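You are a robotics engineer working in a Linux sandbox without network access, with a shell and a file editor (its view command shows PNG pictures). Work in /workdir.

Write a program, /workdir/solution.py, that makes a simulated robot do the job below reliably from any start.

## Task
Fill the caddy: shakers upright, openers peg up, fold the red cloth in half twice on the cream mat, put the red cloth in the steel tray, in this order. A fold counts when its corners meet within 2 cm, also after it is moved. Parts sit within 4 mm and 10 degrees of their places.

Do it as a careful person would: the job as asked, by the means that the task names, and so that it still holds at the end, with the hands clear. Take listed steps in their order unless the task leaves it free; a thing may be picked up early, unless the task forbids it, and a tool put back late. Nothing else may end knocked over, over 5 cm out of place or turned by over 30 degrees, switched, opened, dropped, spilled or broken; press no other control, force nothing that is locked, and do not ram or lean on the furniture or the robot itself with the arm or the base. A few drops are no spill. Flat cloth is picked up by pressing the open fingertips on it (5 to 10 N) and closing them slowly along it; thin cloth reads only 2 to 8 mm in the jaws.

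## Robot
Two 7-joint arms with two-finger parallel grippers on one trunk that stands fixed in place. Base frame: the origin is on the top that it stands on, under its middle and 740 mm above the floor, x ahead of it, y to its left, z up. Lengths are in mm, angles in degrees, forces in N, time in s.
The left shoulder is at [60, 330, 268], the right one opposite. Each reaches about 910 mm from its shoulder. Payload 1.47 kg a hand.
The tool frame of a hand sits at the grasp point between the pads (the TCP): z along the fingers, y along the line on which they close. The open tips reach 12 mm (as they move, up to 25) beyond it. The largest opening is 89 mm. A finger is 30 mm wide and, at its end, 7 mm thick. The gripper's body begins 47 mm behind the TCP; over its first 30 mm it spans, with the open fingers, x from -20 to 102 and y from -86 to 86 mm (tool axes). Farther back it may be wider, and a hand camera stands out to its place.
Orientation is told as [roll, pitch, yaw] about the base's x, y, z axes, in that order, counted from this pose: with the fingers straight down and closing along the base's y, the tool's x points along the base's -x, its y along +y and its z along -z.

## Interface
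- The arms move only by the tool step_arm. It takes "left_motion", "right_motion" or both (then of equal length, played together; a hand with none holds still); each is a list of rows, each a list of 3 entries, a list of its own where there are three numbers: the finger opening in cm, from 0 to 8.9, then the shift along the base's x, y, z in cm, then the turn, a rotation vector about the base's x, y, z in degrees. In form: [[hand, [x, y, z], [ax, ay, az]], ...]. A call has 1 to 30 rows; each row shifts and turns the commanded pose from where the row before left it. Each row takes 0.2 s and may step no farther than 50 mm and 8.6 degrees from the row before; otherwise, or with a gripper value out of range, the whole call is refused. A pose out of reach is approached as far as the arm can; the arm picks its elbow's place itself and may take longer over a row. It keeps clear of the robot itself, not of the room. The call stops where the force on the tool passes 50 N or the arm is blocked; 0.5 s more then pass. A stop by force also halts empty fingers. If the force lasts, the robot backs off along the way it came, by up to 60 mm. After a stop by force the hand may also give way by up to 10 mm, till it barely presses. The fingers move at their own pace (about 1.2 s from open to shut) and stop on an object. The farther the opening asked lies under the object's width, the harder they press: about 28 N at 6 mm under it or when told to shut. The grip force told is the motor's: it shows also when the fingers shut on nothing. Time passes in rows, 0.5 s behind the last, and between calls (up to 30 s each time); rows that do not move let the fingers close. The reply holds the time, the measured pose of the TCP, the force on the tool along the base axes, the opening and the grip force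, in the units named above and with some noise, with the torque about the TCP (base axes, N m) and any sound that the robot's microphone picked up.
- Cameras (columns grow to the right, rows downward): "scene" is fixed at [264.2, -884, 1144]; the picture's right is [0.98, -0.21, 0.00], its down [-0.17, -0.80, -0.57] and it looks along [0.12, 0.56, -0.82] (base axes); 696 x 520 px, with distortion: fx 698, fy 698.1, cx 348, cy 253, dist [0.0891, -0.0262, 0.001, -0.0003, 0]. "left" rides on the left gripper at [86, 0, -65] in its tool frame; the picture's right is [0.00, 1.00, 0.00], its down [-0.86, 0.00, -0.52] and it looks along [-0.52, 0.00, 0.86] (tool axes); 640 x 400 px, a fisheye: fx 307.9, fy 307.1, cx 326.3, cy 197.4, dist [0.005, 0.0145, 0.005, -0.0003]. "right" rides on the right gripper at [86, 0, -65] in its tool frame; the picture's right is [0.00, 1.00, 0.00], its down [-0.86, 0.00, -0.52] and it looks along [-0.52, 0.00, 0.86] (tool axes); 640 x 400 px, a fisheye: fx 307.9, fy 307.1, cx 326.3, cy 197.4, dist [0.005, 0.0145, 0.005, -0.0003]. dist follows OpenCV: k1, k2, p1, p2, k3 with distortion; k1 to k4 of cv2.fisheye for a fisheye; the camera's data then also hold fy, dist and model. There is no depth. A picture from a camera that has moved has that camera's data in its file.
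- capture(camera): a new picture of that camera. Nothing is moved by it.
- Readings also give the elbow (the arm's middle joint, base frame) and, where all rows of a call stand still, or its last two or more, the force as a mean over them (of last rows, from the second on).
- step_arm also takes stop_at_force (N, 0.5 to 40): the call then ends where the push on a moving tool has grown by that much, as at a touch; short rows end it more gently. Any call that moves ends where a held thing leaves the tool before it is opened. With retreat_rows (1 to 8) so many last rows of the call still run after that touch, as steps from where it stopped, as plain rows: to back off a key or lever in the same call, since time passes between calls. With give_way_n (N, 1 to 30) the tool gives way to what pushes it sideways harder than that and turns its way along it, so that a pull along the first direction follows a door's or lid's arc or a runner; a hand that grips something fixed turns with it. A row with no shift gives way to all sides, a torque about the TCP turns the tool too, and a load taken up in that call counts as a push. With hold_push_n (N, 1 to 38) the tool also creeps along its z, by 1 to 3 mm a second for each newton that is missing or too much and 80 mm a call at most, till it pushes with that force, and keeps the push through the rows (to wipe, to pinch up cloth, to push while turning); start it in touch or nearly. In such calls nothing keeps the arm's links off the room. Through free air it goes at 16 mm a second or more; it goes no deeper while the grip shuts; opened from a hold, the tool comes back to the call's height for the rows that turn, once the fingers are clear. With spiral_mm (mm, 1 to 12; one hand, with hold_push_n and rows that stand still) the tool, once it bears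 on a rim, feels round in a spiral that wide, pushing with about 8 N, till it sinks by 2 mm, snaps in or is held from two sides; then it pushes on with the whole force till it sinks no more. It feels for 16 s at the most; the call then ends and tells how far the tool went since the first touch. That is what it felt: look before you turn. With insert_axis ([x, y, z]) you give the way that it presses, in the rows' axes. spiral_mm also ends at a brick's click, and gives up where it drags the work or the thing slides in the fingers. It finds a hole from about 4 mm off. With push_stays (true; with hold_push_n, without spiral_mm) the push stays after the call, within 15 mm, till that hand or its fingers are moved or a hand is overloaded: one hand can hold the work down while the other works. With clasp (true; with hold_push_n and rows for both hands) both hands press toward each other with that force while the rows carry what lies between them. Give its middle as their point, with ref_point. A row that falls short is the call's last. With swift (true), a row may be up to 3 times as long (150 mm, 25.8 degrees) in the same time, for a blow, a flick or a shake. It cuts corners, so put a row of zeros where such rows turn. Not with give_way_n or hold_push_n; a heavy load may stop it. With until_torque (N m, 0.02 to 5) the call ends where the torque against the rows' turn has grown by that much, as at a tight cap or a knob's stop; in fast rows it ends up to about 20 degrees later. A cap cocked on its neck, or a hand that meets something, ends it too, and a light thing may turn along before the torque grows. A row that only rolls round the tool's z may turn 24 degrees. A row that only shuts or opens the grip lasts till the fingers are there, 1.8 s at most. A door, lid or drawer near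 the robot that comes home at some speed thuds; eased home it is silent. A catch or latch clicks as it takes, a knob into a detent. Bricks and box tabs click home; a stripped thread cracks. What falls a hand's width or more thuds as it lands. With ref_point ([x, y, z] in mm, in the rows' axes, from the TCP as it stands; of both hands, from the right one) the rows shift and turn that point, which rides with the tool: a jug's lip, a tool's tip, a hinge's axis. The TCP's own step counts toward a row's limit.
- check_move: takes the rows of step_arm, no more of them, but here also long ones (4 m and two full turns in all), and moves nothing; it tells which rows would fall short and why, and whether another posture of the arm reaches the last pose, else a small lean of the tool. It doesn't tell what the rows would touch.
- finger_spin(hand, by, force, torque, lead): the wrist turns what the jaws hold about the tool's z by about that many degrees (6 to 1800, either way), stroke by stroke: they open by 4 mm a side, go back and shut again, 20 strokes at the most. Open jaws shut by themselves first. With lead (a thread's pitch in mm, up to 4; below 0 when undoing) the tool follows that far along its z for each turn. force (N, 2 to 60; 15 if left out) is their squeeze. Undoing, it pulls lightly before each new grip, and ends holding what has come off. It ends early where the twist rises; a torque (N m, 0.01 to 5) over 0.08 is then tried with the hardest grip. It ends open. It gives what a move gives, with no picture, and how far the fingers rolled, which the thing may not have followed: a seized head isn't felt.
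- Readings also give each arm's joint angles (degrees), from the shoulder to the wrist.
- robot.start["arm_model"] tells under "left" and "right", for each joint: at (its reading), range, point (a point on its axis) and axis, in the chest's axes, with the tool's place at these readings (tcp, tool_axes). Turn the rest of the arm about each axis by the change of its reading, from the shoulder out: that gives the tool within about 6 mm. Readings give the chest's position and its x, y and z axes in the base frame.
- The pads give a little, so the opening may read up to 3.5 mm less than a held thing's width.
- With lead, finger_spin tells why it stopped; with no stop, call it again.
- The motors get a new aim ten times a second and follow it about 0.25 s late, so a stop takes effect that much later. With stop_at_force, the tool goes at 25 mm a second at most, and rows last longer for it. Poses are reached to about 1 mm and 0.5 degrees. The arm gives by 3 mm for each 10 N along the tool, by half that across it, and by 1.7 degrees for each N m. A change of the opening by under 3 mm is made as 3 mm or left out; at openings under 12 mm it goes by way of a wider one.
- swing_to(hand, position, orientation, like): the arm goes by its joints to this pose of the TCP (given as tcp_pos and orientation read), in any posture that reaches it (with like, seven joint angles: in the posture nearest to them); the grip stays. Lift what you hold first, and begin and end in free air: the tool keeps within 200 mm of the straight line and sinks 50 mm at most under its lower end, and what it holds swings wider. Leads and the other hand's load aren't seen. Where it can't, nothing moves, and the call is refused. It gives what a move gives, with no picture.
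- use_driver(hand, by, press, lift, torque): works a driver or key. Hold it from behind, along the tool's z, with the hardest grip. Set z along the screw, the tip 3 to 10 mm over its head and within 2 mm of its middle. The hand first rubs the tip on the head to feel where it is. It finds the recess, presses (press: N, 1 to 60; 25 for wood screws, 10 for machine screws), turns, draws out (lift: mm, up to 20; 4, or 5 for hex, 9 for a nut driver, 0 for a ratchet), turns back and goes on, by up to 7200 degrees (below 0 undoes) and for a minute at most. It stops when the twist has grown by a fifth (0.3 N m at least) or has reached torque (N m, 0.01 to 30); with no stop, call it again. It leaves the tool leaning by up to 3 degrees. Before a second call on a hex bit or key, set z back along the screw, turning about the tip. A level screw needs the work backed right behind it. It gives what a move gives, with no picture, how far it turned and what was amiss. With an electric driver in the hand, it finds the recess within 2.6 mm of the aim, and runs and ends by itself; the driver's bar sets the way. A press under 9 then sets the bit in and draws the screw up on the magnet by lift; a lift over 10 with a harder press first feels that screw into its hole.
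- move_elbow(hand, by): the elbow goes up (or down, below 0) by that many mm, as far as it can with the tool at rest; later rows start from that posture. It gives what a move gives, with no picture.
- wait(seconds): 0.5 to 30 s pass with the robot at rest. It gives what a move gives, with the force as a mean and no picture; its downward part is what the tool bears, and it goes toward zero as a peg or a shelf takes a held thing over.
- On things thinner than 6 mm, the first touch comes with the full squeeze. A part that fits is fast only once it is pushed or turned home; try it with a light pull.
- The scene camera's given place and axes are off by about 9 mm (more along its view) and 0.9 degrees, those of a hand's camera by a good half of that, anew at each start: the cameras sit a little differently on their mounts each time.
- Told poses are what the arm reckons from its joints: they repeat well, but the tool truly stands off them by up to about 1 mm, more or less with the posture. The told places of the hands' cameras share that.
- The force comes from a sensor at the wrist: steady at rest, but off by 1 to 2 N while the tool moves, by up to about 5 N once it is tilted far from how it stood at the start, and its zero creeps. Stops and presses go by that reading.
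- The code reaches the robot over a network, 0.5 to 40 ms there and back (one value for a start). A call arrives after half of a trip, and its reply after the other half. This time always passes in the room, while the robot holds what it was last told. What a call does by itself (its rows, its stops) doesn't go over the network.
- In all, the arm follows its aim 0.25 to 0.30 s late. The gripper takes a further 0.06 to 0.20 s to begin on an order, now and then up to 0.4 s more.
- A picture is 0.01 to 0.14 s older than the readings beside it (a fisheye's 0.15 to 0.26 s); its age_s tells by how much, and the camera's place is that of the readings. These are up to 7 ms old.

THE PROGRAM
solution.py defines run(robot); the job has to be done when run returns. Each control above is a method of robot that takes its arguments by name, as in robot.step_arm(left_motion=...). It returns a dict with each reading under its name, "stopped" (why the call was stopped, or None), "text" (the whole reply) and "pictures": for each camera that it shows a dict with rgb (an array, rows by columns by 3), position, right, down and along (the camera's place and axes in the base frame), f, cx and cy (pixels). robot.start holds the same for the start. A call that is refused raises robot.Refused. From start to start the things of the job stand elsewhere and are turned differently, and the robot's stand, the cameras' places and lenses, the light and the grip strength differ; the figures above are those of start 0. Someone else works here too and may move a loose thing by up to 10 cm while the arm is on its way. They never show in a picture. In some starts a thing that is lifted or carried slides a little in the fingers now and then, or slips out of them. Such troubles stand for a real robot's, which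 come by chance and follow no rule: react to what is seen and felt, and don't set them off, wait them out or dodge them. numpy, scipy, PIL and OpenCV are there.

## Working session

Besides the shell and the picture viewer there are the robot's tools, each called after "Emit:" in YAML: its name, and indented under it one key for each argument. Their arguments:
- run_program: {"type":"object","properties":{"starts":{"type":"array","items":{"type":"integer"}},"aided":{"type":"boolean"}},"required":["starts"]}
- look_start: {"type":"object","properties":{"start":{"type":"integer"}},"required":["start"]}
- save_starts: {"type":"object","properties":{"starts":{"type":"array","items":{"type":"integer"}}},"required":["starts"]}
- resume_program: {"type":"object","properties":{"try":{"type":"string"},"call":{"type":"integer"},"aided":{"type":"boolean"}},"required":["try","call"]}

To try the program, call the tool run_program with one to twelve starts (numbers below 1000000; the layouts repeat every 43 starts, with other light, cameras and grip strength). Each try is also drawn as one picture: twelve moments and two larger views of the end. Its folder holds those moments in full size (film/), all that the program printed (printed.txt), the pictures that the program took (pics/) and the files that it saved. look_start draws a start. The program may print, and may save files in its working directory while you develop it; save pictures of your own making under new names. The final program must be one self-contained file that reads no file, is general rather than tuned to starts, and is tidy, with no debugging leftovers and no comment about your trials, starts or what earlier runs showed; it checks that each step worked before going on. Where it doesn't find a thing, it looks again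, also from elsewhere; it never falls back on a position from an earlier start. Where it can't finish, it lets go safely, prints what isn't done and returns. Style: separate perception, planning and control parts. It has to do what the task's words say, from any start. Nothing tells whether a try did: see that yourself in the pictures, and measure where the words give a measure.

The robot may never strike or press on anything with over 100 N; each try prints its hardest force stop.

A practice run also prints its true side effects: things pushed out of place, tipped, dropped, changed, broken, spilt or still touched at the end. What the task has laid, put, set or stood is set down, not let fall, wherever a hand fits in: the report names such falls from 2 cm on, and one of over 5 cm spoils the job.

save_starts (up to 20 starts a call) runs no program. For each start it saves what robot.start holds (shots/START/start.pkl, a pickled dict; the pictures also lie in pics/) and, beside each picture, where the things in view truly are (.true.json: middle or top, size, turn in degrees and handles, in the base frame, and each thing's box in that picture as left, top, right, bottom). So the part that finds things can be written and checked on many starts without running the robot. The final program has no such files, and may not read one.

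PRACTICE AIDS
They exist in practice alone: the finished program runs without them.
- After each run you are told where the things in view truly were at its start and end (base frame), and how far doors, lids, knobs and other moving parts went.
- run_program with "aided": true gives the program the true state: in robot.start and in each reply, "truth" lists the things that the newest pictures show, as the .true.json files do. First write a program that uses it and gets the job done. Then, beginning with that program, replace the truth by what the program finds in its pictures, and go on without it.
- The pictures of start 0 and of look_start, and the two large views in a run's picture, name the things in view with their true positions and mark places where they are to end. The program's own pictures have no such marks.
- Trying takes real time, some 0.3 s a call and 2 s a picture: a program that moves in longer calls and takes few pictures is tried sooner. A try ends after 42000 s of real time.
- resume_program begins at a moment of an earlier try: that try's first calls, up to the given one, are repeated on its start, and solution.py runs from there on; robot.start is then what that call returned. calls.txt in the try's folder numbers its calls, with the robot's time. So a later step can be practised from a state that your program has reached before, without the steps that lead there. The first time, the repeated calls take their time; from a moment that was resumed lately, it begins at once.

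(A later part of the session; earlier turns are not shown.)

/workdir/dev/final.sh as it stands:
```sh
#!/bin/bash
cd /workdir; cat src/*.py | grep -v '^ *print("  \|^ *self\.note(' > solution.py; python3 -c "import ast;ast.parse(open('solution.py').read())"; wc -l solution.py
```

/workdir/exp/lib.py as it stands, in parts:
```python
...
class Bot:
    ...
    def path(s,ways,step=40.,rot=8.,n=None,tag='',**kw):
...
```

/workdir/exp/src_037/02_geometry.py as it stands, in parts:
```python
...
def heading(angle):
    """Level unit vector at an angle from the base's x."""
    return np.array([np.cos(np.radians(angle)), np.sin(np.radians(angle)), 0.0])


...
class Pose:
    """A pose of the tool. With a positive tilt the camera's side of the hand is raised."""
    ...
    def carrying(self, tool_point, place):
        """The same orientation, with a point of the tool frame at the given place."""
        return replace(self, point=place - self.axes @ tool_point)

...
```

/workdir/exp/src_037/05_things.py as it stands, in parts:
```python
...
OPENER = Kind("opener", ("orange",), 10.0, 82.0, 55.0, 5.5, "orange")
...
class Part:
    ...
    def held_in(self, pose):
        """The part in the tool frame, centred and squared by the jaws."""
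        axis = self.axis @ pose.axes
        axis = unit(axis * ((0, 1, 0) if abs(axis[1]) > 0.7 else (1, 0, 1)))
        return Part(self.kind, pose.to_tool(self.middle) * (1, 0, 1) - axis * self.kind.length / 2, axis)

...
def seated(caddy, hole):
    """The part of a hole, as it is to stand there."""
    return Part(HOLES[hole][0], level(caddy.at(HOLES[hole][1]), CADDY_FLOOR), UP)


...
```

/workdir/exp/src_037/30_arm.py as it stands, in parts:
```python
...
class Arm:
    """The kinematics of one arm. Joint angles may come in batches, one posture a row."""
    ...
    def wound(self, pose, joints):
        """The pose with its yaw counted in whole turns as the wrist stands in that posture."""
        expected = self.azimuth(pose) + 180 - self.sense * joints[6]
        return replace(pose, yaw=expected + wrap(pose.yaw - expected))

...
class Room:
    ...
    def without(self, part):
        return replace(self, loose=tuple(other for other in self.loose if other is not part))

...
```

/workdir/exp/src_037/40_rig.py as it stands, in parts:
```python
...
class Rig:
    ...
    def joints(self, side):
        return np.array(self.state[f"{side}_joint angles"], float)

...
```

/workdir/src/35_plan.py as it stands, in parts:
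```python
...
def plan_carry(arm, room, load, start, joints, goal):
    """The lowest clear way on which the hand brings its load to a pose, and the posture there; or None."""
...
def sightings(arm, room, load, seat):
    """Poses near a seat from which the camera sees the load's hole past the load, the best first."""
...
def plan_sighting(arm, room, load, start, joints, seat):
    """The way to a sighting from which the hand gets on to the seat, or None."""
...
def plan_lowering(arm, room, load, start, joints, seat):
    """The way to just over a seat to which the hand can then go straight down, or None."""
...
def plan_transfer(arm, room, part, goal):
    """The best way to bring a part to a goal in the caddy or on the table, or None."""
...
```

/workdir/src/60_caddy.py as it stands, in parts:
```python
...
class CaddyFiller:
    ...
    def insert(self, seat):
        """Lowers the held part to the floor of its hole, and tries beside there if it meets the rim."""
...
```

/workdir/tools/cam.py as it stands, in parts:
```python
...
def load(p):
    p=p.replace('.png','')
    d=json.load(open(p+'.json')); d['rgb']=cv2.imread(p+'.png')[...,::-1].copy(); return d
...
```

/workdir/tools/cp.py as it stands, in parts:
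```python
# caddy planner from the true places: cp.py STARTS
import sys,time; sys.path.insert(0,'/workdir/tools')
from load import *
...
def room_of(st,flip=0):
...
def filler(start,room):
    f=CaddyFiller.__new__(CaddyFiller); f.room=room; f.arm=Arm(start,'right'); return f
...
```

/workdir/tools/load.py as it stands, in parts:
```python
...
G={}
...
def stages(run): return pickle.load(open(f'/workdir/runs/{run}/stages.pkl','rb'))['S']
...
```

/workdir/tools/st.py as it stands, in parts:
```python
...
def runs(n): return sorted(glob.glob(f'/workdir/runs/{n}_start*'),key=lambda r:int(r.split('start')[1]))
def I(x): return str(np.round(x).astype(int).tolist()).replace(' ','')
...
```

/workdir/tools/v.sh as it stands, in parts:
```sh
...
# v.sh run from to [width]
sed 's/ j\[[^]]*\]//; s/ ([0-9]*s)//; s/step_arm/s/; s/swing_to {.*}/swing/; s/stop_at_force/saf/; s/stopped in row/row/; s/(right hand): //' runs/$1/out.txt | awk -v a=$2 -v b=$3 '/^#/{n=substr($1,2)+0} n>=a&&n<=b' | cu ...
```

```bash
cd /workdir; cat > /tmp/r17.py <<'EOF'
import sys; sys.path.insert(0,'/workdir/tools')
from cp import *
start,room=room_of(17); arm=Arm(start,'right')
def op(m,a): return Part(OPENER,np.array([*m,10.])-heading(a)*41,heading(a))
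print(room.caddy)
room.filled=frozenset({0,2,4}); a,b=op((356,-242),-8),op((275,-263),-20); room.loose=(a,b)
f=filler(start,room)
for hole in (1,3):
  goal=seated(room.caddy,hole)
  tr=plan_transfer(arm,room,b,goal); print(hole,tr and (tr.cost,tr.grip,tr.seat,tr.joints.round()))
  if tr is None: continue
  others=replace(room.without(b),allowance=1.5); seen=Part(OPENER,np.array([236.6,-246.6,10.]),heading(-22))
  pose=Pose(np.array([282.7,-265.2,30.9]),157.8,-19.8,0.4); j=np.array([8,-7,1,162,15,43,19.]); pose=arm.wound(pose,j); ld=seen.held_in(pose)
  seat=tr.seat.carrying(ld.foot,goal.foot)
  for S in (22.,0.):
    load.G['SLIDE']=S
    sg=sightings(arm,others,ld,seat); print(' S',S,len(sg),plan_sighting(arm,others,ld,pose,j,seat) is not None)
    for p in sg[:3]:
        th=plan_carry(arm,others,ld,pose,j,p); print('   ',(p.point-seat.point).round(),th is not None, th and plan_lowering(arm,others,ld,p,th[1],seat) is not None)
  load.G['SLIDE']=22.
EOF
python3 /tmp/r17.py; grep -c "no clear way for" runs/03[1-7]*/printed.txt | grep -v ":0"
```

```text
Placed(middle=array([ 288., -388.,   32.]), angle=5.0)
1 (np.float64(8.852333397872776), Pose(point=array([ 283.47820544, -266.08581442,   30.28309784]), yaw=np.float64(160.0), tilt=-20, roll=0.0), Pose(point=array([ 239.95805355, -412.56370167,   56.02231778]), yaw=np.float64(275.0), tilt=70, roll=0.0), array([  7., -28.,   0., 153.,   9.,  74.,  23.]))
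 S 22.0 6 False
    [100. -40.  38.] False None
    [100. -40.  38.] False None
    [ 60. -60.  38.] False None
 S 0.0 6 False
    [100. -40.  38.] False None
    [100. -40.  38.] False None
    [ 60. -60.  38.] False None
3 (np.float64(7.709491130640774), Pose(point=array([ 284.87370498, -266.59373472,   30.66951103]), yaw=np.float64(160.0), tilt=-25, roll=0.0), Pose(point=array([ 333.6340333 , -404.75600462,   57.50737738]), yaw=np.float64(275.0), tilt=65, roll=0.0), array([  5., -23.,   0., 149.,  11.,  77.,  21.]))
 S 22.0 6 False
    [ 80. -40.  38.] True False
    [ 80. -40.  38.] True False
    [100. -40.  38.] True False
 S 0.0 6 True
    [ 80. -40.  38.] True False
    [ 80. -40.  38.] True False
    [100. -40.  38.] True True
runs/031_start1050/printed.txt:1
runs/034_start33/printed.txt:1
runs/034_start37/printed.txt:3
runs/035_start31/printed.txt:1
runs/035_start42/printed.txt:2
runs/036_start16/printed.txt:1
runs/036_start37/printed.txt:2
runs/036_start5/printed.txt:1
```

```bash
cd /workdir; cat > /tmp/tz.py <<'EOF'
import sys; sys.path.insert(0,'/workdir/tools')
from st import *
for run in runs('034')[:6]+runs('029')[:5]:
    try: D=pickle.load(open(run+'/stages.pkl','rb'))
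    except Exception: continue
    print(run[-12:],D['v'])
    for s in D['S']:
        if 'c' in s and s['tag'] in('m0','laid','m1','pat','m2','lift'): 
            c=s['c']; print('   ',s['tag'],'top',s['t']['top_z'],'z',I(s['z']),'rel3',I(c[:3]-c[3]),'hull',I(s['hull']-c[3]) if s['tag'] in('m1',) else '')
    if run.endswith('19'): print(s['t'])
EOF
python3 /tmp/tz.py | head -70
```

```text
/034_start19 {}
    m0 top 7.0 z [5,6,5,5] rel3 [[-383,2],[-380,-280],[3,-283]] hull 
    lift top 49.0 z [5,6,5,5] rel3 [[-330,7],[-333,-276],[2,-283]] hull 
    laid top 27.0 z [6,7,5,5] rel3 [[-11,3],[2,-279],[8,-281]] hull 
    m1 top 20.0 z [6,7,5,5] rel3 [[-11,3],[2,-279],[9,-281]] hull [[2,-279],[190,-277],[179,1],[-11,3]]
    lift top 51.0 z [6,36,30,5] rel3 [[-11,3],[2,-238],[10,-238]] hull 
    laid top 35.0 z [6,22,16,5] rel3 [[-11,2],[-10,-30],[-1,-31]] hull 
    pat top 28.0 z [5,8,7,4] rel3 [[-12,2],[-13,13],[-5,1]] hull 
    m2 top 28.0 z [6,14,17,5] rel3 [[-11,2],[-13,11],[-5,-1]] hull 
    lift top 42.0 z [6,14,17,5] rel3 [[-11,1],[-13,11],[-6,-1]] hull 
    laid top 48.0 z [6,15,17,5] rel3 [[-9,1],[-6,4],[1,-9]] hull 
    m2 top 25.0 z [6,15,17,5] rel3 [[-9,1],[-6,4],[1,-9]] hull 
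{'name': 'red cloth', 'centre': [629.0, -107.0, 9.0], 'corners': [[634.0, -226.0, 13.0], [738.0, -70.0, 21.0], [632.0, 5.0, 20.0], [517.0, -144.0, 6.0]], 'top_z': 25.0, 'own_corners': [[517.0, -144.0, 6.0], [517.0, -139.0, 15.0], [531.0, -144.0, 17.0], [524.0, -138.0, 5.0]], 'lies_open': 0.28}
/034_start21 {}
    m0 top 7.0 z [5,6,5,5] rel3 [[-383,2],[-380,-281],[3,-283]] hull 
    lift top 48.0 z [5,6,5,5] rel3 [[-330,6],[-333,-277],[3,-283]] hull 
    laid top 27.0 z [6,8,5,5] rel3 [[-10,4],[3,-278],[11,-280]] hull 
    m1 top 20.0 z [6,8,5,5] rel3 [[-10,4],[3,-278],[11,-280]] hull [[3,-278],[191,-276],[180,3],[-10,4]]
    lift top 51.0 z [6,37,29,5] rel3 [[-11,3],[4,-236],[13,-236]] hull 
    laid top 33.0 z [6,21,14,5] rel3 [[-10,5],[-12,-28],[-2,-31]] hull 
    pat top 51.0 z [5,6,7,4] rel3 [[-9,5],[-9,13],[0,7]] hull 
    m2 top 24.0 z [6,15,18,5] rel3 [[-9,5],[-10,12],[0,5]] hull 
    lift top 41.0 z [6,15,18,5] rel3 [[-10,4],[-9,10],[1,3]] hull 
    laid top 45.0 z [7,15,18,5] rel3 [[-7,5],[-6,5],[5,-2]] hull 
    m2 top 24.0 z [7,15,18,5] rel3 [[-7,5],[-6,5],[5,-2]] hull 
/034_start23 {}
    m0 top 7.0 z [5,6,5,5] rel3 [[-383,-1],[-378,-284],[5,-282]] hull 
    lift top 49.0 z [5,6,5,5] rel3 [[-330,0],[-326,-283],[8,-283]] hull 
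    laid top 29.0 z [6,7,5,5] rel3 [[-11,5],[3,-277],[11,-280]] hull 
    m1 top 20.0 z [6,8,5,5] rel3 [[-11,5],[3,-277],[10,-279]] hull [[3,-277],[190,-277],[180,3],[-11,5]]
    lift top 51.0 z [6,37,28,5] rel3 [[-11,4],[5,-237],[14,-236]] hull 
    laid top 35.0 z [6,22,15,5] rel3 [[-11,3],[-9,-28],[1,-30]] hull 
    pat top 27.0 z [5,6,7,4] rel3 [[-11,3],[-12,13],[-3,6]] hull 
    m2 top 27.0 z [6,16,18,5] rel3 [[-11,3],[-13,11],[-4,2]] hull 
    lift top 40.0 z [6,15,19,5] rel3 [[-12,2],[-13,11],[-4,3]] hull 
    laid top 45.0 z [6,16,19,5] rel3 [[-8,3],[-4,8],[3,-1]] hull 
    m2 top 26.0 z [6,16,18,5] rel3 [[-8,3],[-4,8],[4,-2]] hull 
/034_start26 {}
    m0 top 7.0 z [5,6,5,5] rel3 [[-383,5],[-383,-277],[1,-282]] hull 
    lift top 49.0 z [5,6,5,5] rel3 [[-329,5],[-330,-278],[4,-283]] hull 
    laid top 28.0 z [6,8,5,5] rel3 [[-10,6],[2,-276],[11,-280]] hull 
    m1 top 20.0 z [6,8,5,5] rel3 [[-10,7],[1,-275],[10,-280]] hull [[1,-275],[189,-276],[180,3],[-10,7]]
    lift top 49.0 z [6,46,29,5] rel3 [[-10,6],[5,-241],[12,-234]] hull 
    laid top 33.0 z [6,32,14,5] rel3 [[-11,5],[-7,-32],[1,-31]] hull 
    pat top 28.0 z [5,7,7,4] rel3 [[-11,5],[-13,9],[-2,2]] hull 
    m2 top 28.0 z [6,10,18,5] rel3 [[-11,5],[-12,9],[-2,1]] hull 
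    lift top 45.0 z [6,10,18,5] rel3 [[-11,4],[-13,9],[-5,-1]] hull 
    laid top 47.0 z [6,10,18,5] rel3 [[-10,4],[-8,5],[-2,-6]] hull 
    m2 top 31.0 z [6,10,18,5] rel3 [[-10,4],[-8,5],[-2,-6]] hull 
/034_start29 {}
    m0 top 7.0 z [5,6,5,5] rel3 [[-383,10],[-386,-272],[-3,-282]] hull 
    lift top 48.0 z [5,6,5,5] rel3 [[-331,11],[-336,-272],[-1,-282]] hull 
    laid top 28.0 z [5,8,5,5] rel3 [[-14,4],[0,-279],[7,-280]] hull 
    m1 top 20.0 z [5,8,5,5] rel3 [[-14,4],[0,-279],[7,-280]] hull [[0,-279],[187,-277],[175,2],[-14,4]]
    lift top 49.0 z [5,35,29,5] rel3 [[-14,2],[3,-238],[12,-237]] hull 
    laid top 32.0 z [5,19,14,5] rel3 [[-14,4],[-16,-38],[-7,-40]] hull 
    pat top 28.0 z [5,7,7,4] rel3 [[-14,5],[-15,5],[-6,-2]] hull 
    m2 top 28.0 z [6,15,19,5] rel3 [[-14,4],[-15,3],[-6,-5]] hull 
    lift top 40.0 z [6,14,19,5] rel3 [[-14,3],[-16,2],[-5,-5]] hull 
    laid top 46.0 z [7,15,18,5] rel3 [[-12,2],[-10,-1],[1,-7]] hull 
    m2 top 27.0 z [7,15,18,5] rel3 [[-12,2],[-10,-1],[1,-8]] hull 
/034_start30 {}
    m0 top 6.0 z [5,6,5,5] rel3 [[-383,9],[-385,-273],[-2,-283]] hull 
    lift top 49.0 z [5,6,5,5] rel3 [[-330,10],[-336,-273],[-1,-283]] hull 
    laid top 28.0 z [7,7,5,5] rel3 [[-8,6],[6,-277],[15,-282]] hull 
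    m1 top 20.0 z [7,7,5,5] rel3 [[-8,6],[6,-276],[15,-282]] hull [[6,-276],[194,-274],[183,4],[-8,6]]
    lift top 50.0 z [7,50,28,5] rel3 [[-8,5],[9,-239],[11,-232]] hull 
    laid top 36.0 z [6,36,14,5] rel3 [[-8,7],[-4,-29],[0,-30]] hull 
    pat top 29.0 z [5,6,6,4] rel3 [[-7,7],[-10,12],[1,7]] hull 
    m2 top 29.0 z [7,13,20,5] rel3 [[-8,7],[-10,12],[0,3]] hull Exception ignored on flushing sys.stdout:
BrokenPipeError: [Errno 32] Broken pipe
```

```bash
cd /workdir; (timeout 560 python3 tools/fall.py 0 45 SLIDE=0. > /tmp/fall0.txt 2>&1 & timeout 560 python3 tools/fall.py 0 45 > /tmp/fall22.txt 2>&1; wait); wc -l /tmp/fall0.txt /tmp/fall22.txt; grep -c FAIL /tmp/fall0.txt /tmp/fall22.txt; diff <(sed 's/([0-9]*s)//g; s/ [0-9]*s$//' /tmp/fall0.txt) <(sed 's/([0-9]*s)//g; s/ [0-9]*s$//' /tmp/fall22.txt) | cut -c1-200
```

```text
  37 /tmp/fall0.txt
  37 /tmp/fall22.txt
  74 total
/tmp/fall0.txt:2
/tmp/fall22.txt:2
9c9
< 8 L30 mint  [ 202. -287.] 87 touch 4:0.1 1:5.7 3:6.5 FAIL the hand cannot get at the mint shaker[array([ 202., -287.])]
---
> 8 L30 mint  [ 202. -287.] 87 touch 4:0.1 1:6.5 3:6.5 FAIL the hand cannot get at the mint shaker[array([ 202., -287.])]
12c12
< 11 L5 salt  [ 193. -314.] -26  0:10.7 2:2.6 4:0.8 1:9.5 3:6.7
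---
> 11 L5 salt  [ 193. -314.] -26  0:10.7 2:2.6 4:0.8 1:9.3 3:6.7
15c15
< 14 L6 opene [ 356. -354.] -163 touch shunt:22.1r10 1:6.2
---
> 14 L6 opene [ 356. -354.] -163 touch shunt:22.9r10 1:6.3
30c30
< 29 L40 salt  [ 196. -312.] 7 touch 2:0.6 4:4.1 0:5.9 1:6.6 3:6.1
---
> 29 L40 salt  [ 196. -312.] 7 touch 2:0.6 4:4.1 0:5.9 1:7.6 3:6.1
33c33
< 32 L37 salt  [ 250. -248.] -10  2:1.9 0:7.0 4:0.1 1:7.7 3:6.9
---
> 32 L37 salt  [ 250. -248.] -10  2:1.9 0:6.8 4:0.1 1:7.7 3:6.9
```

```bash
cd /workdir; bash dev/final.sh; cp solution.py exp/final_040.py; diff exp/final_037.py solution.py; awk 'length>120{print FNR}' solution.py; python3 -m pyflakes solution.py 2>&1 | head; python3 - <<'EOF'
import ast,re
s=open('/workdir/solution.py').read(); t=ast.parse(s)
names=[n.name for n in ast.walk(t) if isinstance(n,(ast.FunctionDef,ast.ClassDef))]+[x.id for n in t.body if isinstance(n,ast.Assign) for x in n.targets if isinstance(x,ast.Name)]
print([n for n in set(names) if len(re.findall(r'\b'+n+r'\b',s))<2]); print(re.findall(r'open\(|pickle|truth|note\(',s))
EOF
```

```text
2249 solution.py
686a687,692
> def hangs_amiss(picture, shaker):
>     """Whether the lower half of a held shaker does not show where it should."""
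>     side = shaker.foot + unit(level(picture.position - shaker.foot, 0)) * shaker.kind.radius
>     return (picture.share(shaker.kind.colours, side + UP * np.linspace(6, 30, 8)[:, None]) < 0.3).mean() > 0.7
> 
> 
1015a1022
> SLIDE = 22.0             # how far a carried part may slide down in the fingers and still pass over the others
1125a1133,1140
> def clears(room, load, poses):
>     """Whether a load is clear of the room in all of these poses."""
>     balls = placed_balls(poses, part_balls(load))
>     slid = np.maximum(balls - (0, 0, SLIDE, 0), (-np.inf, -np.inf, 5, 0))
>     parts = Room(loose=(*room.loose, *room.seated), allowance=room.allowance)
>     return room.gaps(balls).min() >= ENTRY - 3 and parts.gaps(slid).min() >= 0
> 
> 
1128c1143
<     for rise in (0, 20, 45, 75, 110):
---
>     for rise in (0, 20, 45, 62, 80, 110):
1131c1146
<         if room.gaps(placed_balls([ends[0], *across], part_balls(load))).min() >= ENTRY - 3:
---
>         if clears(room, load, [ends[0], *across]):
1155c1170
<                 and not hidden(eye, rim, [held, *room.seated]).any() and room.gaps(part_balls(held)) > ENTRY - 3):
---
>                 and not hidden(eye, rim, [held, *room.seated]).any() and clears(room, load, [pose])):
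1228,1233c1243,1244
< def plan_shunt(arm, room, part, goal):
<     """A free place from which an awkward part can reach its goal, and the transfer there; or None.
<     That transfer's cost stands for both ways."""
<     others = room.without(part)
<     if not any(next(plan_grips(arm, others, part, tilt, yaws), None) for _, tilt, yaws, *_ in grip_choices(part, part)):
<         return None
---
> def free_places(arm, room, part):
>     """The part at the handiest places on the bare table. A lying one points away from the shoulder there."""
1240a1252,1271
>     return itertools.islice(filter(room.bare, moved), 10)
> 
> 
> def plan_parking(arm, room, load, start, joints, grip):
>     """A pose that sets the load down as it was taken up: on a free place, or else where it was."""
>     part = load.carried_by(grip)
>     for there in free_places(arm, room, part):
>         turn = 0.0 if part.upright else wrap(bearing(there.axis) - bearing(part.axis))
>         seat = replace(grip, yaw=grip.yaw + turn).carrying(load.foot, there.foot)
>         if plan_lowering(arm, room, load, start, joints, seat) is not None:
>             return seat
>     return grip
> 
> 
> def plan_shunt(arm, room, part, goal):
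>     """A free place from which an awkward part can reach its goal, and the transfer there; or None.
>     That transfer's cost stands for both ways."""
>     others = room.without(part)
>     if not any(next(plan_grips(arm, others, part, tilt, yaws), None) for _, tilt, yaws, *_ in grip_choices(part, part)):
>         return None
1242c1273
<     for there in itertools.islice(filter(others.bare, moved), 10):
---
>     for there in free_places(arm, others, part):
1854c1885
<                 self.insert(hole, transfer.seat)
---
>                 self.insert(self.sight(hole, transfer.seat, part.upright))
1861c1892
<                 self.put_back(transfer.grip)
---
>                 self.park(transfer.grip)
1951,1952c1982,1984
<     def sight(self, hole, seat):
<         """Carries the part to where its hole is in view, and tells the seat as measured from there."""
---
>     def sight(self, hole, seat, stood):
>         """Carries the part to where its hole is in view, and tells the seat as measured from there.
>         A part that `stood` on the table is held so that it shows well, and is checked too."""
1957a1990,1991
>             if stood and hangs_amiss(pictures[0], held[0]):
>                 raise Failure(f"the {self.load.kind.name} has shifted in the fingers")
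1967c2001
<     def insert(self, hole, seat):
---
>     def insert(self, seat):
1970d2003
<         seat = self.sight(hole, seat)
2008c2041,2042
<         self.rig.feel("right", [seat.moved(UP * 10), seat.moved(-UP * 3)], 4.0, step=3.0)
---
>         if not self.rig.feel("right", [seat.moved(UP * 10), seat.moved(-UP * 3)], 4.0, step=3.0):
>             self.rig.feel("right", [seat.moved(-UP * 45)], 4.0, step=2.0)
2010,2011c2044,2046
<     def put_back(self, grip):
<         """Sets the held part down where it was, or else right under the hand."""
---
>     def park(self, grip):
>         """Sets the held part down on a free place, or else right under the hand."""
>         rig = self.rig
2013c2048
<             self.set_down(grip)
---
>             self.set_down(plan_parking(self.arm, self.room, self.load, rig.pose("right"), rig.joints("right"), grip))
2015c2050
<             self.rig.feel("right", [self.rig.pose("right").at_height(20.0)], 4.0)
---
>             rig.feel("right", [rig.pose("right").at_height(20.0)], 4.0)
python3.13: No module named pyflakes
[]
[]
```

Emit:
run_program:
  starts: [2012,2013,2014,2015,2016,2017,2018,2019,2020,2021,2022,2023]

```text
start 2012: the program ran to its end; ended at 434 s after 188 calls; force stops 0; side effects: none; picture: runs/040_start2012/film.png
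truly, at the start (base frame, mm): stall caddy middle [398.0, -430.0, 16.0], turned -122.0 degrees; salt shaker middle [347.0, -341.0, 37.0], turned -36.0 degrees; peg opener middle [312.0, -287.0, 9.0], turned -41.0 degrees; mint shaker middle [232.0, -403.0, 37.0], turned 137.0 degrees; peg opener middle [418.0, -184.0, 9.0], turned -45.0 degrees; spice shaker middle [401.0, -279.0, 37.0], turned -34.0 degrees; red cloth middle [285.0, -38.0, 5.0], its own corners [[41.0, -63.0, 5.0], [234.0, -270.0, 6.0], [518.0, -13.0, 5.0], [326.0, 194.0, 5.0]], 100% lying open; cream mat top [282.0, -29.0, 4.0], turned -45.0 degrees; tray top [642.0, -95.0, 4.0], turned 48.0 degrees; steel tray middle [642.0, -95.0, 10.0], turned 48.0 degrees
truly, at the end (base frame, mm): stall caddy middle [398.0, -430.0, 16.0], turned -122.0 degrees; salt shaker middle [450.0, -345.0, 43.0], turned -37.0 degrees; peg opener middle [374.0, -468.0, 47.0], turned 80.0 degrees; mint shaker middle [399.0, -428.0, 43.0], turned 135.0 degrees; peg opener middle [423.0, -386.0, 47.0], turned 81.0 degrees; spice shaker middle [346.0, -514.0, 43.0], turned -48.0 degrees; red cloth middle [646.0, -96.0, 8.0], its own corners [[532.0, -123.0, 7.0], [533.0, -124.0, 15.0], [545.0, -127.0, 18.0], [540.0, -120.0, 5.0]], 27% lying open; cream mat top [282.0, -29.0, 4.0], turned -45.0 degrees; tray top [642.0, -95.0, 4.0], turned 48.0 degrees; steel tray middle [642.0, -95.0, 10.0], turned 48.0 degrees
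Looking again, because the spice shaker has moved.
Done: the caddy is filled and the cloth lies folded in the tray.

start 2013: the program ran to its end; ended at 459 s after 229 calls; force stops 0; side effects: none; picture: runs/040_start2013/film.png
truly, at the start (base frame, mm): stall caddy middle [288.0, -335.0, 16.0], turned -4.0 degrees; salt shaker middle [203.0, -244.0, 37.0], turned 178.0 degrees; peg opener middle [209.0, -194.0, 9.0], turned -89.0 degrees; mint shaker middle [135.0, -206.0, 37.0], turned 175.0 degrees; peg opener middle [324.0, -166.0, 9.0], turned -88.0 degrees; spice shaker middle [328.0, -221.0, 37.0], turned -91.0 degrees; red cloth middle [366.0, 32.0, 5.0], its own corners [[171.0, 181.0, 5.0], [169.0, -102.0, 6.0], [552.0, -110.0, 5.0], [554.0, 172.0, 5.0]], 100% lying open; cream mat top [379.0, 30.0, 4.0], turned -90.0 degrees; tray top [579.0, -257.0, 4.0], turned 0.0 degrees; steel tray middle [579.0, -257.0, 10.0], turned 0.0 degrees
truly, at the end (base frame, mm): stall caddy middle [287.0, -333.0, 16.0], turned -3.0 degrees; salt shaker middle [186.0, -326.0, 43.0], turned 133.0 degrees; peg opener middle [330.0, -336.0, 47.0], turned -161.0 degrees; mint shaker middle [285.0, -331.0, 43.0], turned 122.0 degrees; peg opener middle [237.0, -329.0, 47.0], turned -161.0 degrees; spice shaker middle [386.0, -337.0, 43.0], turned -84.0 degrees; red cloth middle [570.0, -275.0, 8.0], its own corners [[468.0, -213.0, 7.0], [471.0, -212.0, 14.0], [479.0, -221.0, 16.0], [477.0, -220.0, 5.0]], 27% lying open; cream mat top [379.0, 30.0, 4.0], turned -90.0 degrees; tray top [579.0, -257.0, 4.0], turned 0.0 degrees; steel tray middle [579.0, -257.0, 10.0], turned 0.0 degrees
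Looking again, because the spice shaker has moved.
Looking again, because a move was stopped: stopped in row 5 (right hand): the held thing left the tool; the commanded pose is now the measured one.
Done: the caddy is filled and the cloth lies folded in the tray.

start 2014: the program ran to its end; ended at 415 s after 199 calls; force stops 0; side effects: none; picture: runs/040_start2014/film.png
truly, at the start (base frame, mm): stall caddy middle [524.0, -341.0, 16.0], turned 45.0 degrees; salt shaker middle [436.0, -308.0, 37.0], turned 37.0 degrees; peg opener middle [375.0, -292.0, 9.0], turned -53.0 degrees; mint shaker middle [351.0, -391.0, 37.0], turned -15.0 degrees; peg opener middle [475.0, -235.0, 9.0], turned -48.0 degrees; spice shaker middle [558.0, -187.0, 37.0], turned -48.0 degrees; red cloth middle [347.0, -38.0, 5.0], its own corners [[103.0, -61.0, 5.0], [294.0, -269.0, 6.0], [580.0, -15.0, 5.0], [390.0, 193.0, 5.0]], 100% lying open; cream mat top [353.0, -29.0, 4.0], turned -45.0 degrees; tray top [707.0, -84.0, 4.0], turned 44.0 degrees; steel tray middle [707.0, -84.0, 10.0], turned 44.0 degrees
truly, at the end (base frame, mm): stall caddy middle [524.0, -340.0, 16.0], turned 45.0 degrees; salt shaker middle [454.0, -411.0, 43.0], turned 32.0 degrees; peg opener middle [488.0, -375.0, 47.0], turned 67.0 degrees; mint shaker middle [521.0, -342.0, 43.0], turned -11.0 degrees; peg opener middle [553.0, -308.0, 47.0], turned 67.0 degrees; spice shaker middle [592.0, -270.0, 43.0], turned -52.0 degrees; red cloth middle [714.0, -79.0, 8.0], its own corners [[598.0, -91.0, 6.0], [597.0, -92.0, 14.0], [608.0, -102.0, 18.0], [606.0, -87.0, 5.0]], 27% lying open; cream mat top [353.0, -29.0, 4.0], turned -45.0 degrees; tray top [707.0, -84.0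, 4.0], turned 44.0 degrees; steel tray middle [707.0, -84.0, 10.0], turned 44.0 degrees
Looking again, because the opener has moved.
Looking again, because the right hand fell short of its goal.
Done: the caddy is filled and the cloth lies folded in the tray.

start 2015: the program ran to its end; ended at 362 s after 178 calls; force stops 0; side effects: none; picture: runs/040_start2015/film.png
truly, at the start (base frame, mm): stall caddy middle [310.0, -337.0, 16.0], turned 0.0 degrees; salt shaker middle [273.0, -242.0, 37.0], turned 83.0 degrees; peg opener middle [234.0, -180.0, 9.0], turned -99.0 degrees; mint shaker middle [353.0, -231.0, 37.0], turned 21.0 degrees; peg opener middle [367.0, -173.0, 9.0], turned -97.0 degrees; spice shaker middle [445.0, -250.0, 37.0], turned -160.0 degrees; red cloth middle [416.0, 29.0, 5.0], its own corners [[217.0, 172.0, 5.0], [223.0, -110.0, 6.0], [606.0, -108.0, 5.0], [600.0, 174.0, 5.0]], 100% lying open; cream mat top [429.0, 30.0, 4.0], turned -90.0 degrees; tray top [629.0, -257.0, 4.0], turned 0.0 degrees; steel tray middle [629.0, -257.0, 10.0], turned 0.0 degrees
truly, at the end (base frame, mm): stall caddy middle [310.0, -337.0, 16.0], turned 0.0 degrees; salt shaker middle [210.0, -339.0, 43.0], turned 43.0 degrees; peg opener middle [355.0, -338.0, 47.0], turned -157.0 degrees; mint shaker middle [306.0, -337.0, 43.0], turned 11.0 degrees; peg opener middle [261.0, -338.0, 47.0], turned -158.0 degrees; spice shaker middle [408.0, -337.0, 43.0], turned -159.0 degrees; red cloth middle [626.0, -267.0, 9.0], its own corners [[524.0, -210.0, 7.0], [525.0, -209.0, 14.0], [534.0, -216.0, 20.0], [532.0, -214.0, 5.0]], 27% lying open; cream mat top [429.0, 30.0, 4.0], turned -90.0 degrees; tray top [629.0,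 -257.0, 4.0], turned 0.0 degrees; steel tray middle [629.0, -257.0, 10.0], turned 0.0 degrees
Done: the caddy is filled and the cloth lies folded in the tray.

start 2016: the program ran to its end; ended at 501 s after 246 calls; force stops 0; side effects: none; picture: runs/040_start2016/film.png
truly, at the start (base frame, mm): stall caddy middle [337.0, -345.0, 16.0], turned 0.0 degrees; salt shaker middle [165.0, -131.0, 37.0], turned 114.0 degrees; peg opener middle [349.0, -218.0, 9.0], turned -81.0 degrees; mint shaker middle [440.0, -222.0, 37.0], turned -77.0 degrees; peg opener middle [387.0, -167.0, 9.0], turned -89.0 degrees; spice shaker middle [232.0, -261.0, 37.0], turned -92.0 degrees; red cloth middle [439.0, 34.0, 5.0], its own corners [[241.0, 178.0, 5.0], [245.0, -104.0, 6.0], [628.0, -104.0, 5.0], [624.0, 178.0, 5.0]], 100% lying open; cream mat top [429.0, 30.0, 4.0], turned -90.0 degrees; tray top [631.0, -268.0, 4.0], turned 1.0 degrees; steel tray middle [631.0, -268.0, 10.0], turned 1.0 degrees
truly, at the end (base frame, mm): stall caddy middle [337.0, -345.0, 16.0], turned 0.0 degrees; salt shaker middle [238.0, -344.0, 43.0], turned 56.0 degrees; peg opener middle [288.0, -344.0, 47.0], turned -159.0 degrees; mint shaker middle [333.0, -346.0, 43.0], turned -87.0 degrees; peg opener middle [383.0, -344.0, 47.0], turned 22.0 degrees; spice shaker middle [435.0, -347.0, 43.0], turned -95.0 degrees; red cloth middle [626.0, -271.0, 9.0], its own corners [[527.0, -210.0, 6.0], [528.0, -207.0, 16.0], [537.0, -214.0, 18.0], [536.0, -212.0, 5.0]], 27% lying open; cream mat top [429.0, 30.0, 4.0], turned -90.0 degrees; tray top [631.0, -268.0, 4.0], turned 1.0 degrees; steel tray middle [631.0, -268.0, 10.0], turned 1.0 degrees
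Looking again, because a move was stopped: stopped in row 5 (right hand): the held thing left the tool; the commanded pose is now the measured one.
Looking again, because the opener slipped out of the fingers.
Looking again, because a move was stopped: stopped in row 6 (right hand): the held thing left the tool; the commanded pose is now the measured one.
Done: the caddy is filled and the cloth lies folded in the tray.

start 2017: the program ran to its end; ended at 436 s after 200 calls; force stops 0; side effects: none; picture: runs/040_start2017/film.png
truly, at the start (base frame, mm): stall caddy middle [300.0, -377.0, 16.0], turned -174.0 degrees; salt shaker middle [139.0, -200.0, 37.0], turned -164.0 degrees; peg opener middle [273.0, -231.0, 9.0], turned -91.0 degrees; mint shaker middle [249.0, -295.0, 37.0], turned -32.0 degrees; peg opener middle [401.0, -212.0, 9.0], turned -89.0 degrees; spice shaker middle [404.0, -282.0, 37.0], turned -90.0 degrees; red cloth middle [444.0, -26.0, 5.0], its own corners [[251.0, 124.0, 5.0], [246.0, -158.0, 6.0], [629.0, -170.0, 5.0], [634.0, 112.0, 5.0]], 100% lying open; cream mat top [429.0, -20.0, 4.0], turned -90.0 degrees; tray top [633.0, -320.0, 4.0], turned -2.0 degrees; steel tray middle [633.0, -320.0, 10.0], turned -2.0 degrees
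truly, at the end (base frame, mm): stall caddy middle [299.0, -377.0, 16.0], turned -174.0 degrees; salt shaker middle [397.0, -367.0, 43.0], turned 132.0 degrees; peg opener middle [254.0, -380.0, 47.0], turned 28.0 degrees; mint shaker middle [301.0, -376.0, 43.0], turned -45.0 degrees; peg opener middle [347.0, -371.0, 47.0], turned 28.0 degrees; spice shaker middle [200.0, -387.0, 43.0], turned -116.0 degrees; red cloth middle [628.0, -340.0, 8.0], its own corners [[531.0, -273.0, 7.0], [533.0, -273.0, 14.0], [538.0, -284.0, 18.0], [539.0, -278.0, 5.0]], 27% lying open; cream mat top [429.0, -20.0, 4.0], turned -90.0 degrees; tray top [633.0, -320.0, 4.0], turned -2.0 degrees; steel tray middle [633.0, -320.0, 10.0], turned -2.0 degrees
Looking again, because the spice shaker has moved.
Done: the caddy is filled and the cloth lies folded in the tray.

start 2018: the program ran to its end; ended at 412 s after 195 calls; force stops 0; side effects: none; picture: runs/040_start2018/film.png
truly, at the start (base frame, mm): stall caddy middle [378.0, -323.0, 16.0], turned 44.0 degrees; salt shaker middle [165.0, -279.0, 37.0], turned -21.0 degrees; peg opener middle [316.0, -237.0, 9.0], turned -55.0 degrees; mint shaker middle [396.0, -191.0, 37.0], turned -69.0 degrees; peg opener middle [442.0, -120.0, 9.0], turned -53.0 degrees; spice shaker middle [225.0, -348.0, 37.0], turned 31.0 degrees; red cloth middle [296.0, 42.0, 5.0], its own corners [[53.0, 12.0, 5.0], [249.0, -191.0, 6.0], [529.0, 70.0, 5.0], [333.0, 274.0, 5.0]], 100% lying open; cream mat top [282.0, 42.0, 4.0], turned -45.0 degrees; tray top [639.0, -32.0, 4.0], turned 44.0 degrees; steel tray middle [639.0, -32.0, 10.0], turned 44.0 degrees
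truly, at the end (base frame, mm): stall caddy middle [378.0, -323.0, 16.0], turned 44.0 degrees; salt shaker middle [305.0, -392.0, 43.0], turned -58.0 degrees; peg opener middle [410.0, -293.0, 47.0], turned 66.0 degrees; mint shaker middle [376.0, -325.0, 43.0], turned -75.0 degrees; peg opener middle [341.0, -357.0, 47.0], turned 65.0 degrees; spice shaker middle [448.0, -256.0, 43.0], turned 15.0 degrees; red cloth middle [656.0, -19.0, 9.0], its own corners [[537.0, -17.0, 7.0], [540.0, -6.0, 14.0], [554.0, -16.0, 17.0], [545.0, -16.0, 5.0]], 27% lying open; cream mat top [282.0, 42.0, 4.0], turned -45.0 degrees; tray top [639.0, -32.0, 4.0], turned 44.0 degrees; steel tray middle [639.0, -32.0, 10.0], turned 44.0 degrees
Looking again, because the opener has moved.
Done: the caddy is filled and the cloth lies folded in the tray.

start 2019: the program ran to its end; ended at 360 s after 173 calls; force stops 0; side effects: none; picture: runs/040_start2019/film.png
truly, at the start (base frame, mm): stall caddy middle [315.0, -441.0, 16.0], turned -4.0 degrees; salt shaker middle [214.0, -357.0, 37.0], turned 23.0 degrees; peg opener middle [262.0, -270.0, 9.0], turned -92.0 degrees; mint shaker middle [178.0, -256.0, 37.0], turned 86.0 degrees; peg opener middle [387.0, -267.0, 9.0], turned -89.0 degrees; spice shaker middle [322.0, -333.0, 37.0], turned 50.0 degrees; red cloth middle [430.0, -70.0, 5.0], its own corners [[235.0, 79.0, 5.0], [233.0, -204.0, 6.0], [616.0, -213.0, 5.0], [619.0, 70.0, 5.0]], 100% lying open; cream mat top [429.0, -70.0, 4.0], turned -90.0 degrees; tray top [629.0, -357.0, 4.0], turned 0.0 degrees; steel tray middle [629.0, -357.0, 10.0], turned 0.0 degrees
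truly, at the end (base frame, mm): stall caddy middle [315.0, -441.0, 16.0], turned -4.0 degrees; salt shaker middle [216.0, -433.0, 43.0], turned 20.0 degrees; peg opener middle [358.0, -443.0, 47.0], turned 18.0 degrees; mint shaker middle [311.0, -440.0, 43.0], turned 32.0 degrees; peg opener middle [264.0, -435.0, 47.0], turned 18.0 degrees; spice shaker middle [413.0, -447.0, 43.0], turned 35.0 degrees; red cloth middle [617.0, -382.0, 9.0], its own corners [[516.0, -320.0, 7.0], [519.0, -316.0, 14.0], [527.0, -324.0, 17.0], [524.0, -327.0, 5.0]], 27% lying open; cream mat top [429.0, -70.0, 4.0], turned -90.0 degrees; tray top [629.0, -357.0, 4.0], turned 0.0 degrees; steel tray middle [629.0, -357.0, 10.0], turned 0.0 degrees
Done: the caddy is filled and the cloth lies folded in the tray.

start 2020: the program ran to its end; ended at 434 s after 224 calls; force stops 0; side effects: none; picture: runs/040_start2020/film.png
truly, at the start (base frame, mm): stall caddy middle [329.0, -327.0, 16.0], turned 2.0 degrees; salt shaker middle [277.0, -239.0, 37.0], turned -7.0 degrees; peg opener middle [249.0, -176.0, 9.0], turned -102.0 degrees; mint shaker middle [143.0, -175.0, 37.0], turned 109.0 degrees; peg opener middle [364.0, -167.0, 9.0], turned -91.0 degrees; spice shaker middle [362.0, -240.0, 37.0], turned -90.0 degrees; red cloth middle [430.0, 30.0, 5.0], its own corners [[235.0, 179.0, 5.0], [233.0, -104.0, 6.0], [616.0, -113.0, 5.0], [619.0, 170.0, 5.0]], 100% lying open; cream mat top [429.0, 30.0, 4.0], turned -90.0 degrees; tray top [626.0, -259.0, 4.0], turned -1.0 degrees; steel tray middle [626.0, -259.0, 10.0], turned -1.0 degrees
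truly, at the end (base frame, mm): stall caddy middle [336.0, -326.0, 16.0], turned 3.0 degrees; salt shaker middle [237.0, -331.0, 43.0], turned -13.0 degrees; peg opener middle [288.0, -330.0, 47.0], turned -155.0 degrees; mint shaker middle [332.0, -328.0, 43.0], turned 52.0 degrees; peg opener middle [382.0, -326.0, 47.0], turned -19.0 degrees; spice shaker middle [434.0, -323.0, 43.0], turned -99.0 degrees; red cloth middle [621.0, -263.0, 8.0], its own corners [[523.0, -199.0, 6.0], [521.0, -201.0, 15.0], [530.0, -211.0, 20.0], [532.0, -201.0, 5.0]], 28% lying open; cream mat top [429.0, 30.0, 4.0], turned -90.0 degrees; tray top [626.0, -259.0, 4.0], turned -1.0 degrees; steel tray middle [626.0, -259.0, 10.0], turned -1.0 degrees
Looking again, because a move was stopped: stopped in row 10 (right hand): the held thing left the tool; the commanded pose is now the measured one.
Done: the caddy is filled and the cloth lies folded in the tray.

start 2021: the program ran to its end; ended at 358 s after 169 calls; force stops 0; side effects: none; picture: runs/040_start2021/film.png
truly, at the start (base frame, mm): stall caddy middle [351.0, -336.0, 16.0], turned 4.0 degrees; salt shaker middle [154.0, -274.0, 37.0], turned -149.0 degrees; peg opener middle [370.0, -247.0, 9.0], turned -87.0 degrees; mint shaker middle [161.0, -161.0, 37.0], turned 70.0 degrees; peg opener middle [403.0, -177.0, 9.0], turned -82.0 degrees; spice shaker middle [289.0, -251.0, 37.0], turned -92.0 degrees; red cloth middle [421.0, 21.0, 5.0], its own corners [[228.0, 172.0, 5.0], [223.0, -110.0, 6.0], [605.0, -123.0, 5.0], [611.0, 159.0, 5.0]], 100% lying open; cream mat top [429.0, 30.0, 4.0], turned -90.0 degrees; tray top [640.0, -266.0, 4.0], turned -3.0 degrees; steel tray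 middle [640.0, -266.0, 10.0], turned -3.0 degrees
truly, at the end (base frame, mm): stall caddy middle [351.0, -336.0, 16.0], turned 4.0 degrees; salt shaker middle [252.0, -343.0, 43.0], turned 165.0 degrees; peg opener middle [301.0, -339.0, 47.0], turned 26.0 degrees; mint shaker middle [348.0, -338.0, 43.0], turned 23.0 degrees; peg opener middle [395.0, -334.0, 47.0], turned 26.0 degrees; spice shaker middle [449.0, -330.0, 43.0], turned -98.0 degrees; red cloth middle [634.0, -286.0, 8.0], its own corners [[535.0, -219.0, 6.0], [536.0, -222.0, 14.0], [546.0, -231.0, 20.0], [545.0, -225.0, 5.0]], 28% lying open; cream mat top [429.0, 30.0, 4.0], turned -90.0 degrees; tray top [640.0, -266.0, 4.0], turned -3.0 degrees; steel tray middle [640.0, -266.0, 10.0], turned -3.0 degrees
Done: the caddy is filled and the cloth lies folded in the tray.

start 2022: the program ran to its end; ended at 398 s after 190 calls; force stops 0; side effects: none; picture: runs/040_start2022/film.png
truly, at the start (base frame, mm): stall caddy middle [322.0, -334.0, 16.0], turned -3.0 degrees; salt shaker middle [288.0, -253.0, 37.0], turned -118.0 degrees; peg opener middle [238.0, -163.0, 9.0], turned -92.0 degrees; mint shaker middle [418.0, -244.0, 37.0], turned 16.0 degrees; peg opener middle [349.0, -166.0, 9.0], turned -93.0 degrees; spice shaker middle [129.0, -212.0, 37.0], turned -145.0 degrees; red cloth middle [430.0, 30.0, 5.0], its own corners [[235.0, 179.0, 5.0], [233.0, -104.0, 6.0], [616.0, -113.0, 5.0], [619.0, 170.0, 5.0]], 100% lying open; cream mat top [429.0, 30.0, 4.0], turned -90.0 degrees; tray top [629.0, -257.0, 4.0], turned 0.0 degrees; steel tray middle [629.0, -257.0, 10.0], turned 0.0 degrees
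truly, at the end (base frame, mm): stall caddy middle [322.0, -335.0, 16.0], turned -4.0 degrees; salt shaker middle [222.0, -330.0, 43.0], turned -151.0 degrees; peg opener middle [365.0, -339.0, 47.0], turned -160.0 degrees; mint shaker middle [319.0, -336.0, 43.0], turned 13.0 degrees; peg opener middle [271.0, -333.0, 47.0], turned -161.0 degrees; spice shaker middle [420.0, -342.0, 43.0], turned 152.0 degrees; red cloth middle [622.0, -267.0, 8.0], its own corners [[521.0, -205.0, 6.0], [524.0, -206.0, 14.0], [527.0, -217.0, 18.0], [530.0, -207.0, 5.0]], 27% lying open; cream mat top [429.0, 30.0, 4.0], turned -90.0 degrees; tray top [629.0, -257.0, 4.0], turned 0.0 degrees; steel tray middle [629.0, -257.0, 10.0], turned 0.0 degrees
Looking again, because the spice shaker has moved.
Done: the caddy is filled and the cloth lies folded in the tray.

start 2023: the program ran to its end; ended at 374 s after 183 calls; force stops 0; side effects: none; picture: runs/040_start2023/film.png
truly, at the start (base frame, mm): stall caddy middle [295.0, -385.0, 16.0], turned -4.0 degrees; salt shaker middle [130.0, -99.0, 37.0], turned -132.0 degrees; peg opener middle [217.0, -232.0, 9.0], turned -117.0 degrees; mint shaker middle [334.0, -289.0, 37.0], turned -165.0 degrees; peg opener middle [366.0, -221.0, 9.0], turned -91.0 degrees; spice shaker middle [399.0, -289.0, 37.0], turned -68.0 degrees; red cloth middle [445.0, -18.0, 5.0], its own corners [[251.0, 132.0, 5.0], [248.0, -150.0, 6.0], [630.0, -161.0, 5.0], [634.0, 121.0, 5.0]], 100% lying open; cream mat top [429.0, -20.0, 4.0], turned -90.0 degrees; tray top [645.0, -325.0, 4.0], turned 1.0 degrees
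truly, at the end (base frame, mm): stall caddy middle [295.0, -385.0, 16.0], turned -4.0 degrees; salt shaker middle [194.0, -377.0, 43.0], turned 144.0 degrees; peg opener middle [244.0, -381.0, 47.0], turned -163.0 degrees; mint shaker middle [292.0, -385.0, 43.0], turned -172.0 degrees; peg opener middle [338.0, -388.0, 47.0], turned 18.0 degrees; spice shaker middle [393.0, -392.0, 43.0], turned -72.0 degrees; red cloth middle [639.0, -335.0, 8.0], its own corners [[535.0, -278.0, 6.0], [537.0, -278.0, 15.0], [545.0, -288.0, 20.0], [545.0, -281.0, 5.0]], 27% lying open; cream mat top [429.0, -20.0, 4.0], turned -90.0 degrees; tray top [645.0, -325.0, 4.0], turned 1.0 degrees; steel tray middle [645.0, -325.0, 10.0], turned 1.0 degrees
Looking again, because a move was refused: it found no way there; nothing moved.
A look was left out: a move was refused: it found no way there; nothing moved
Done: the caddy is filled and the cloth lies folded in the tray.
```

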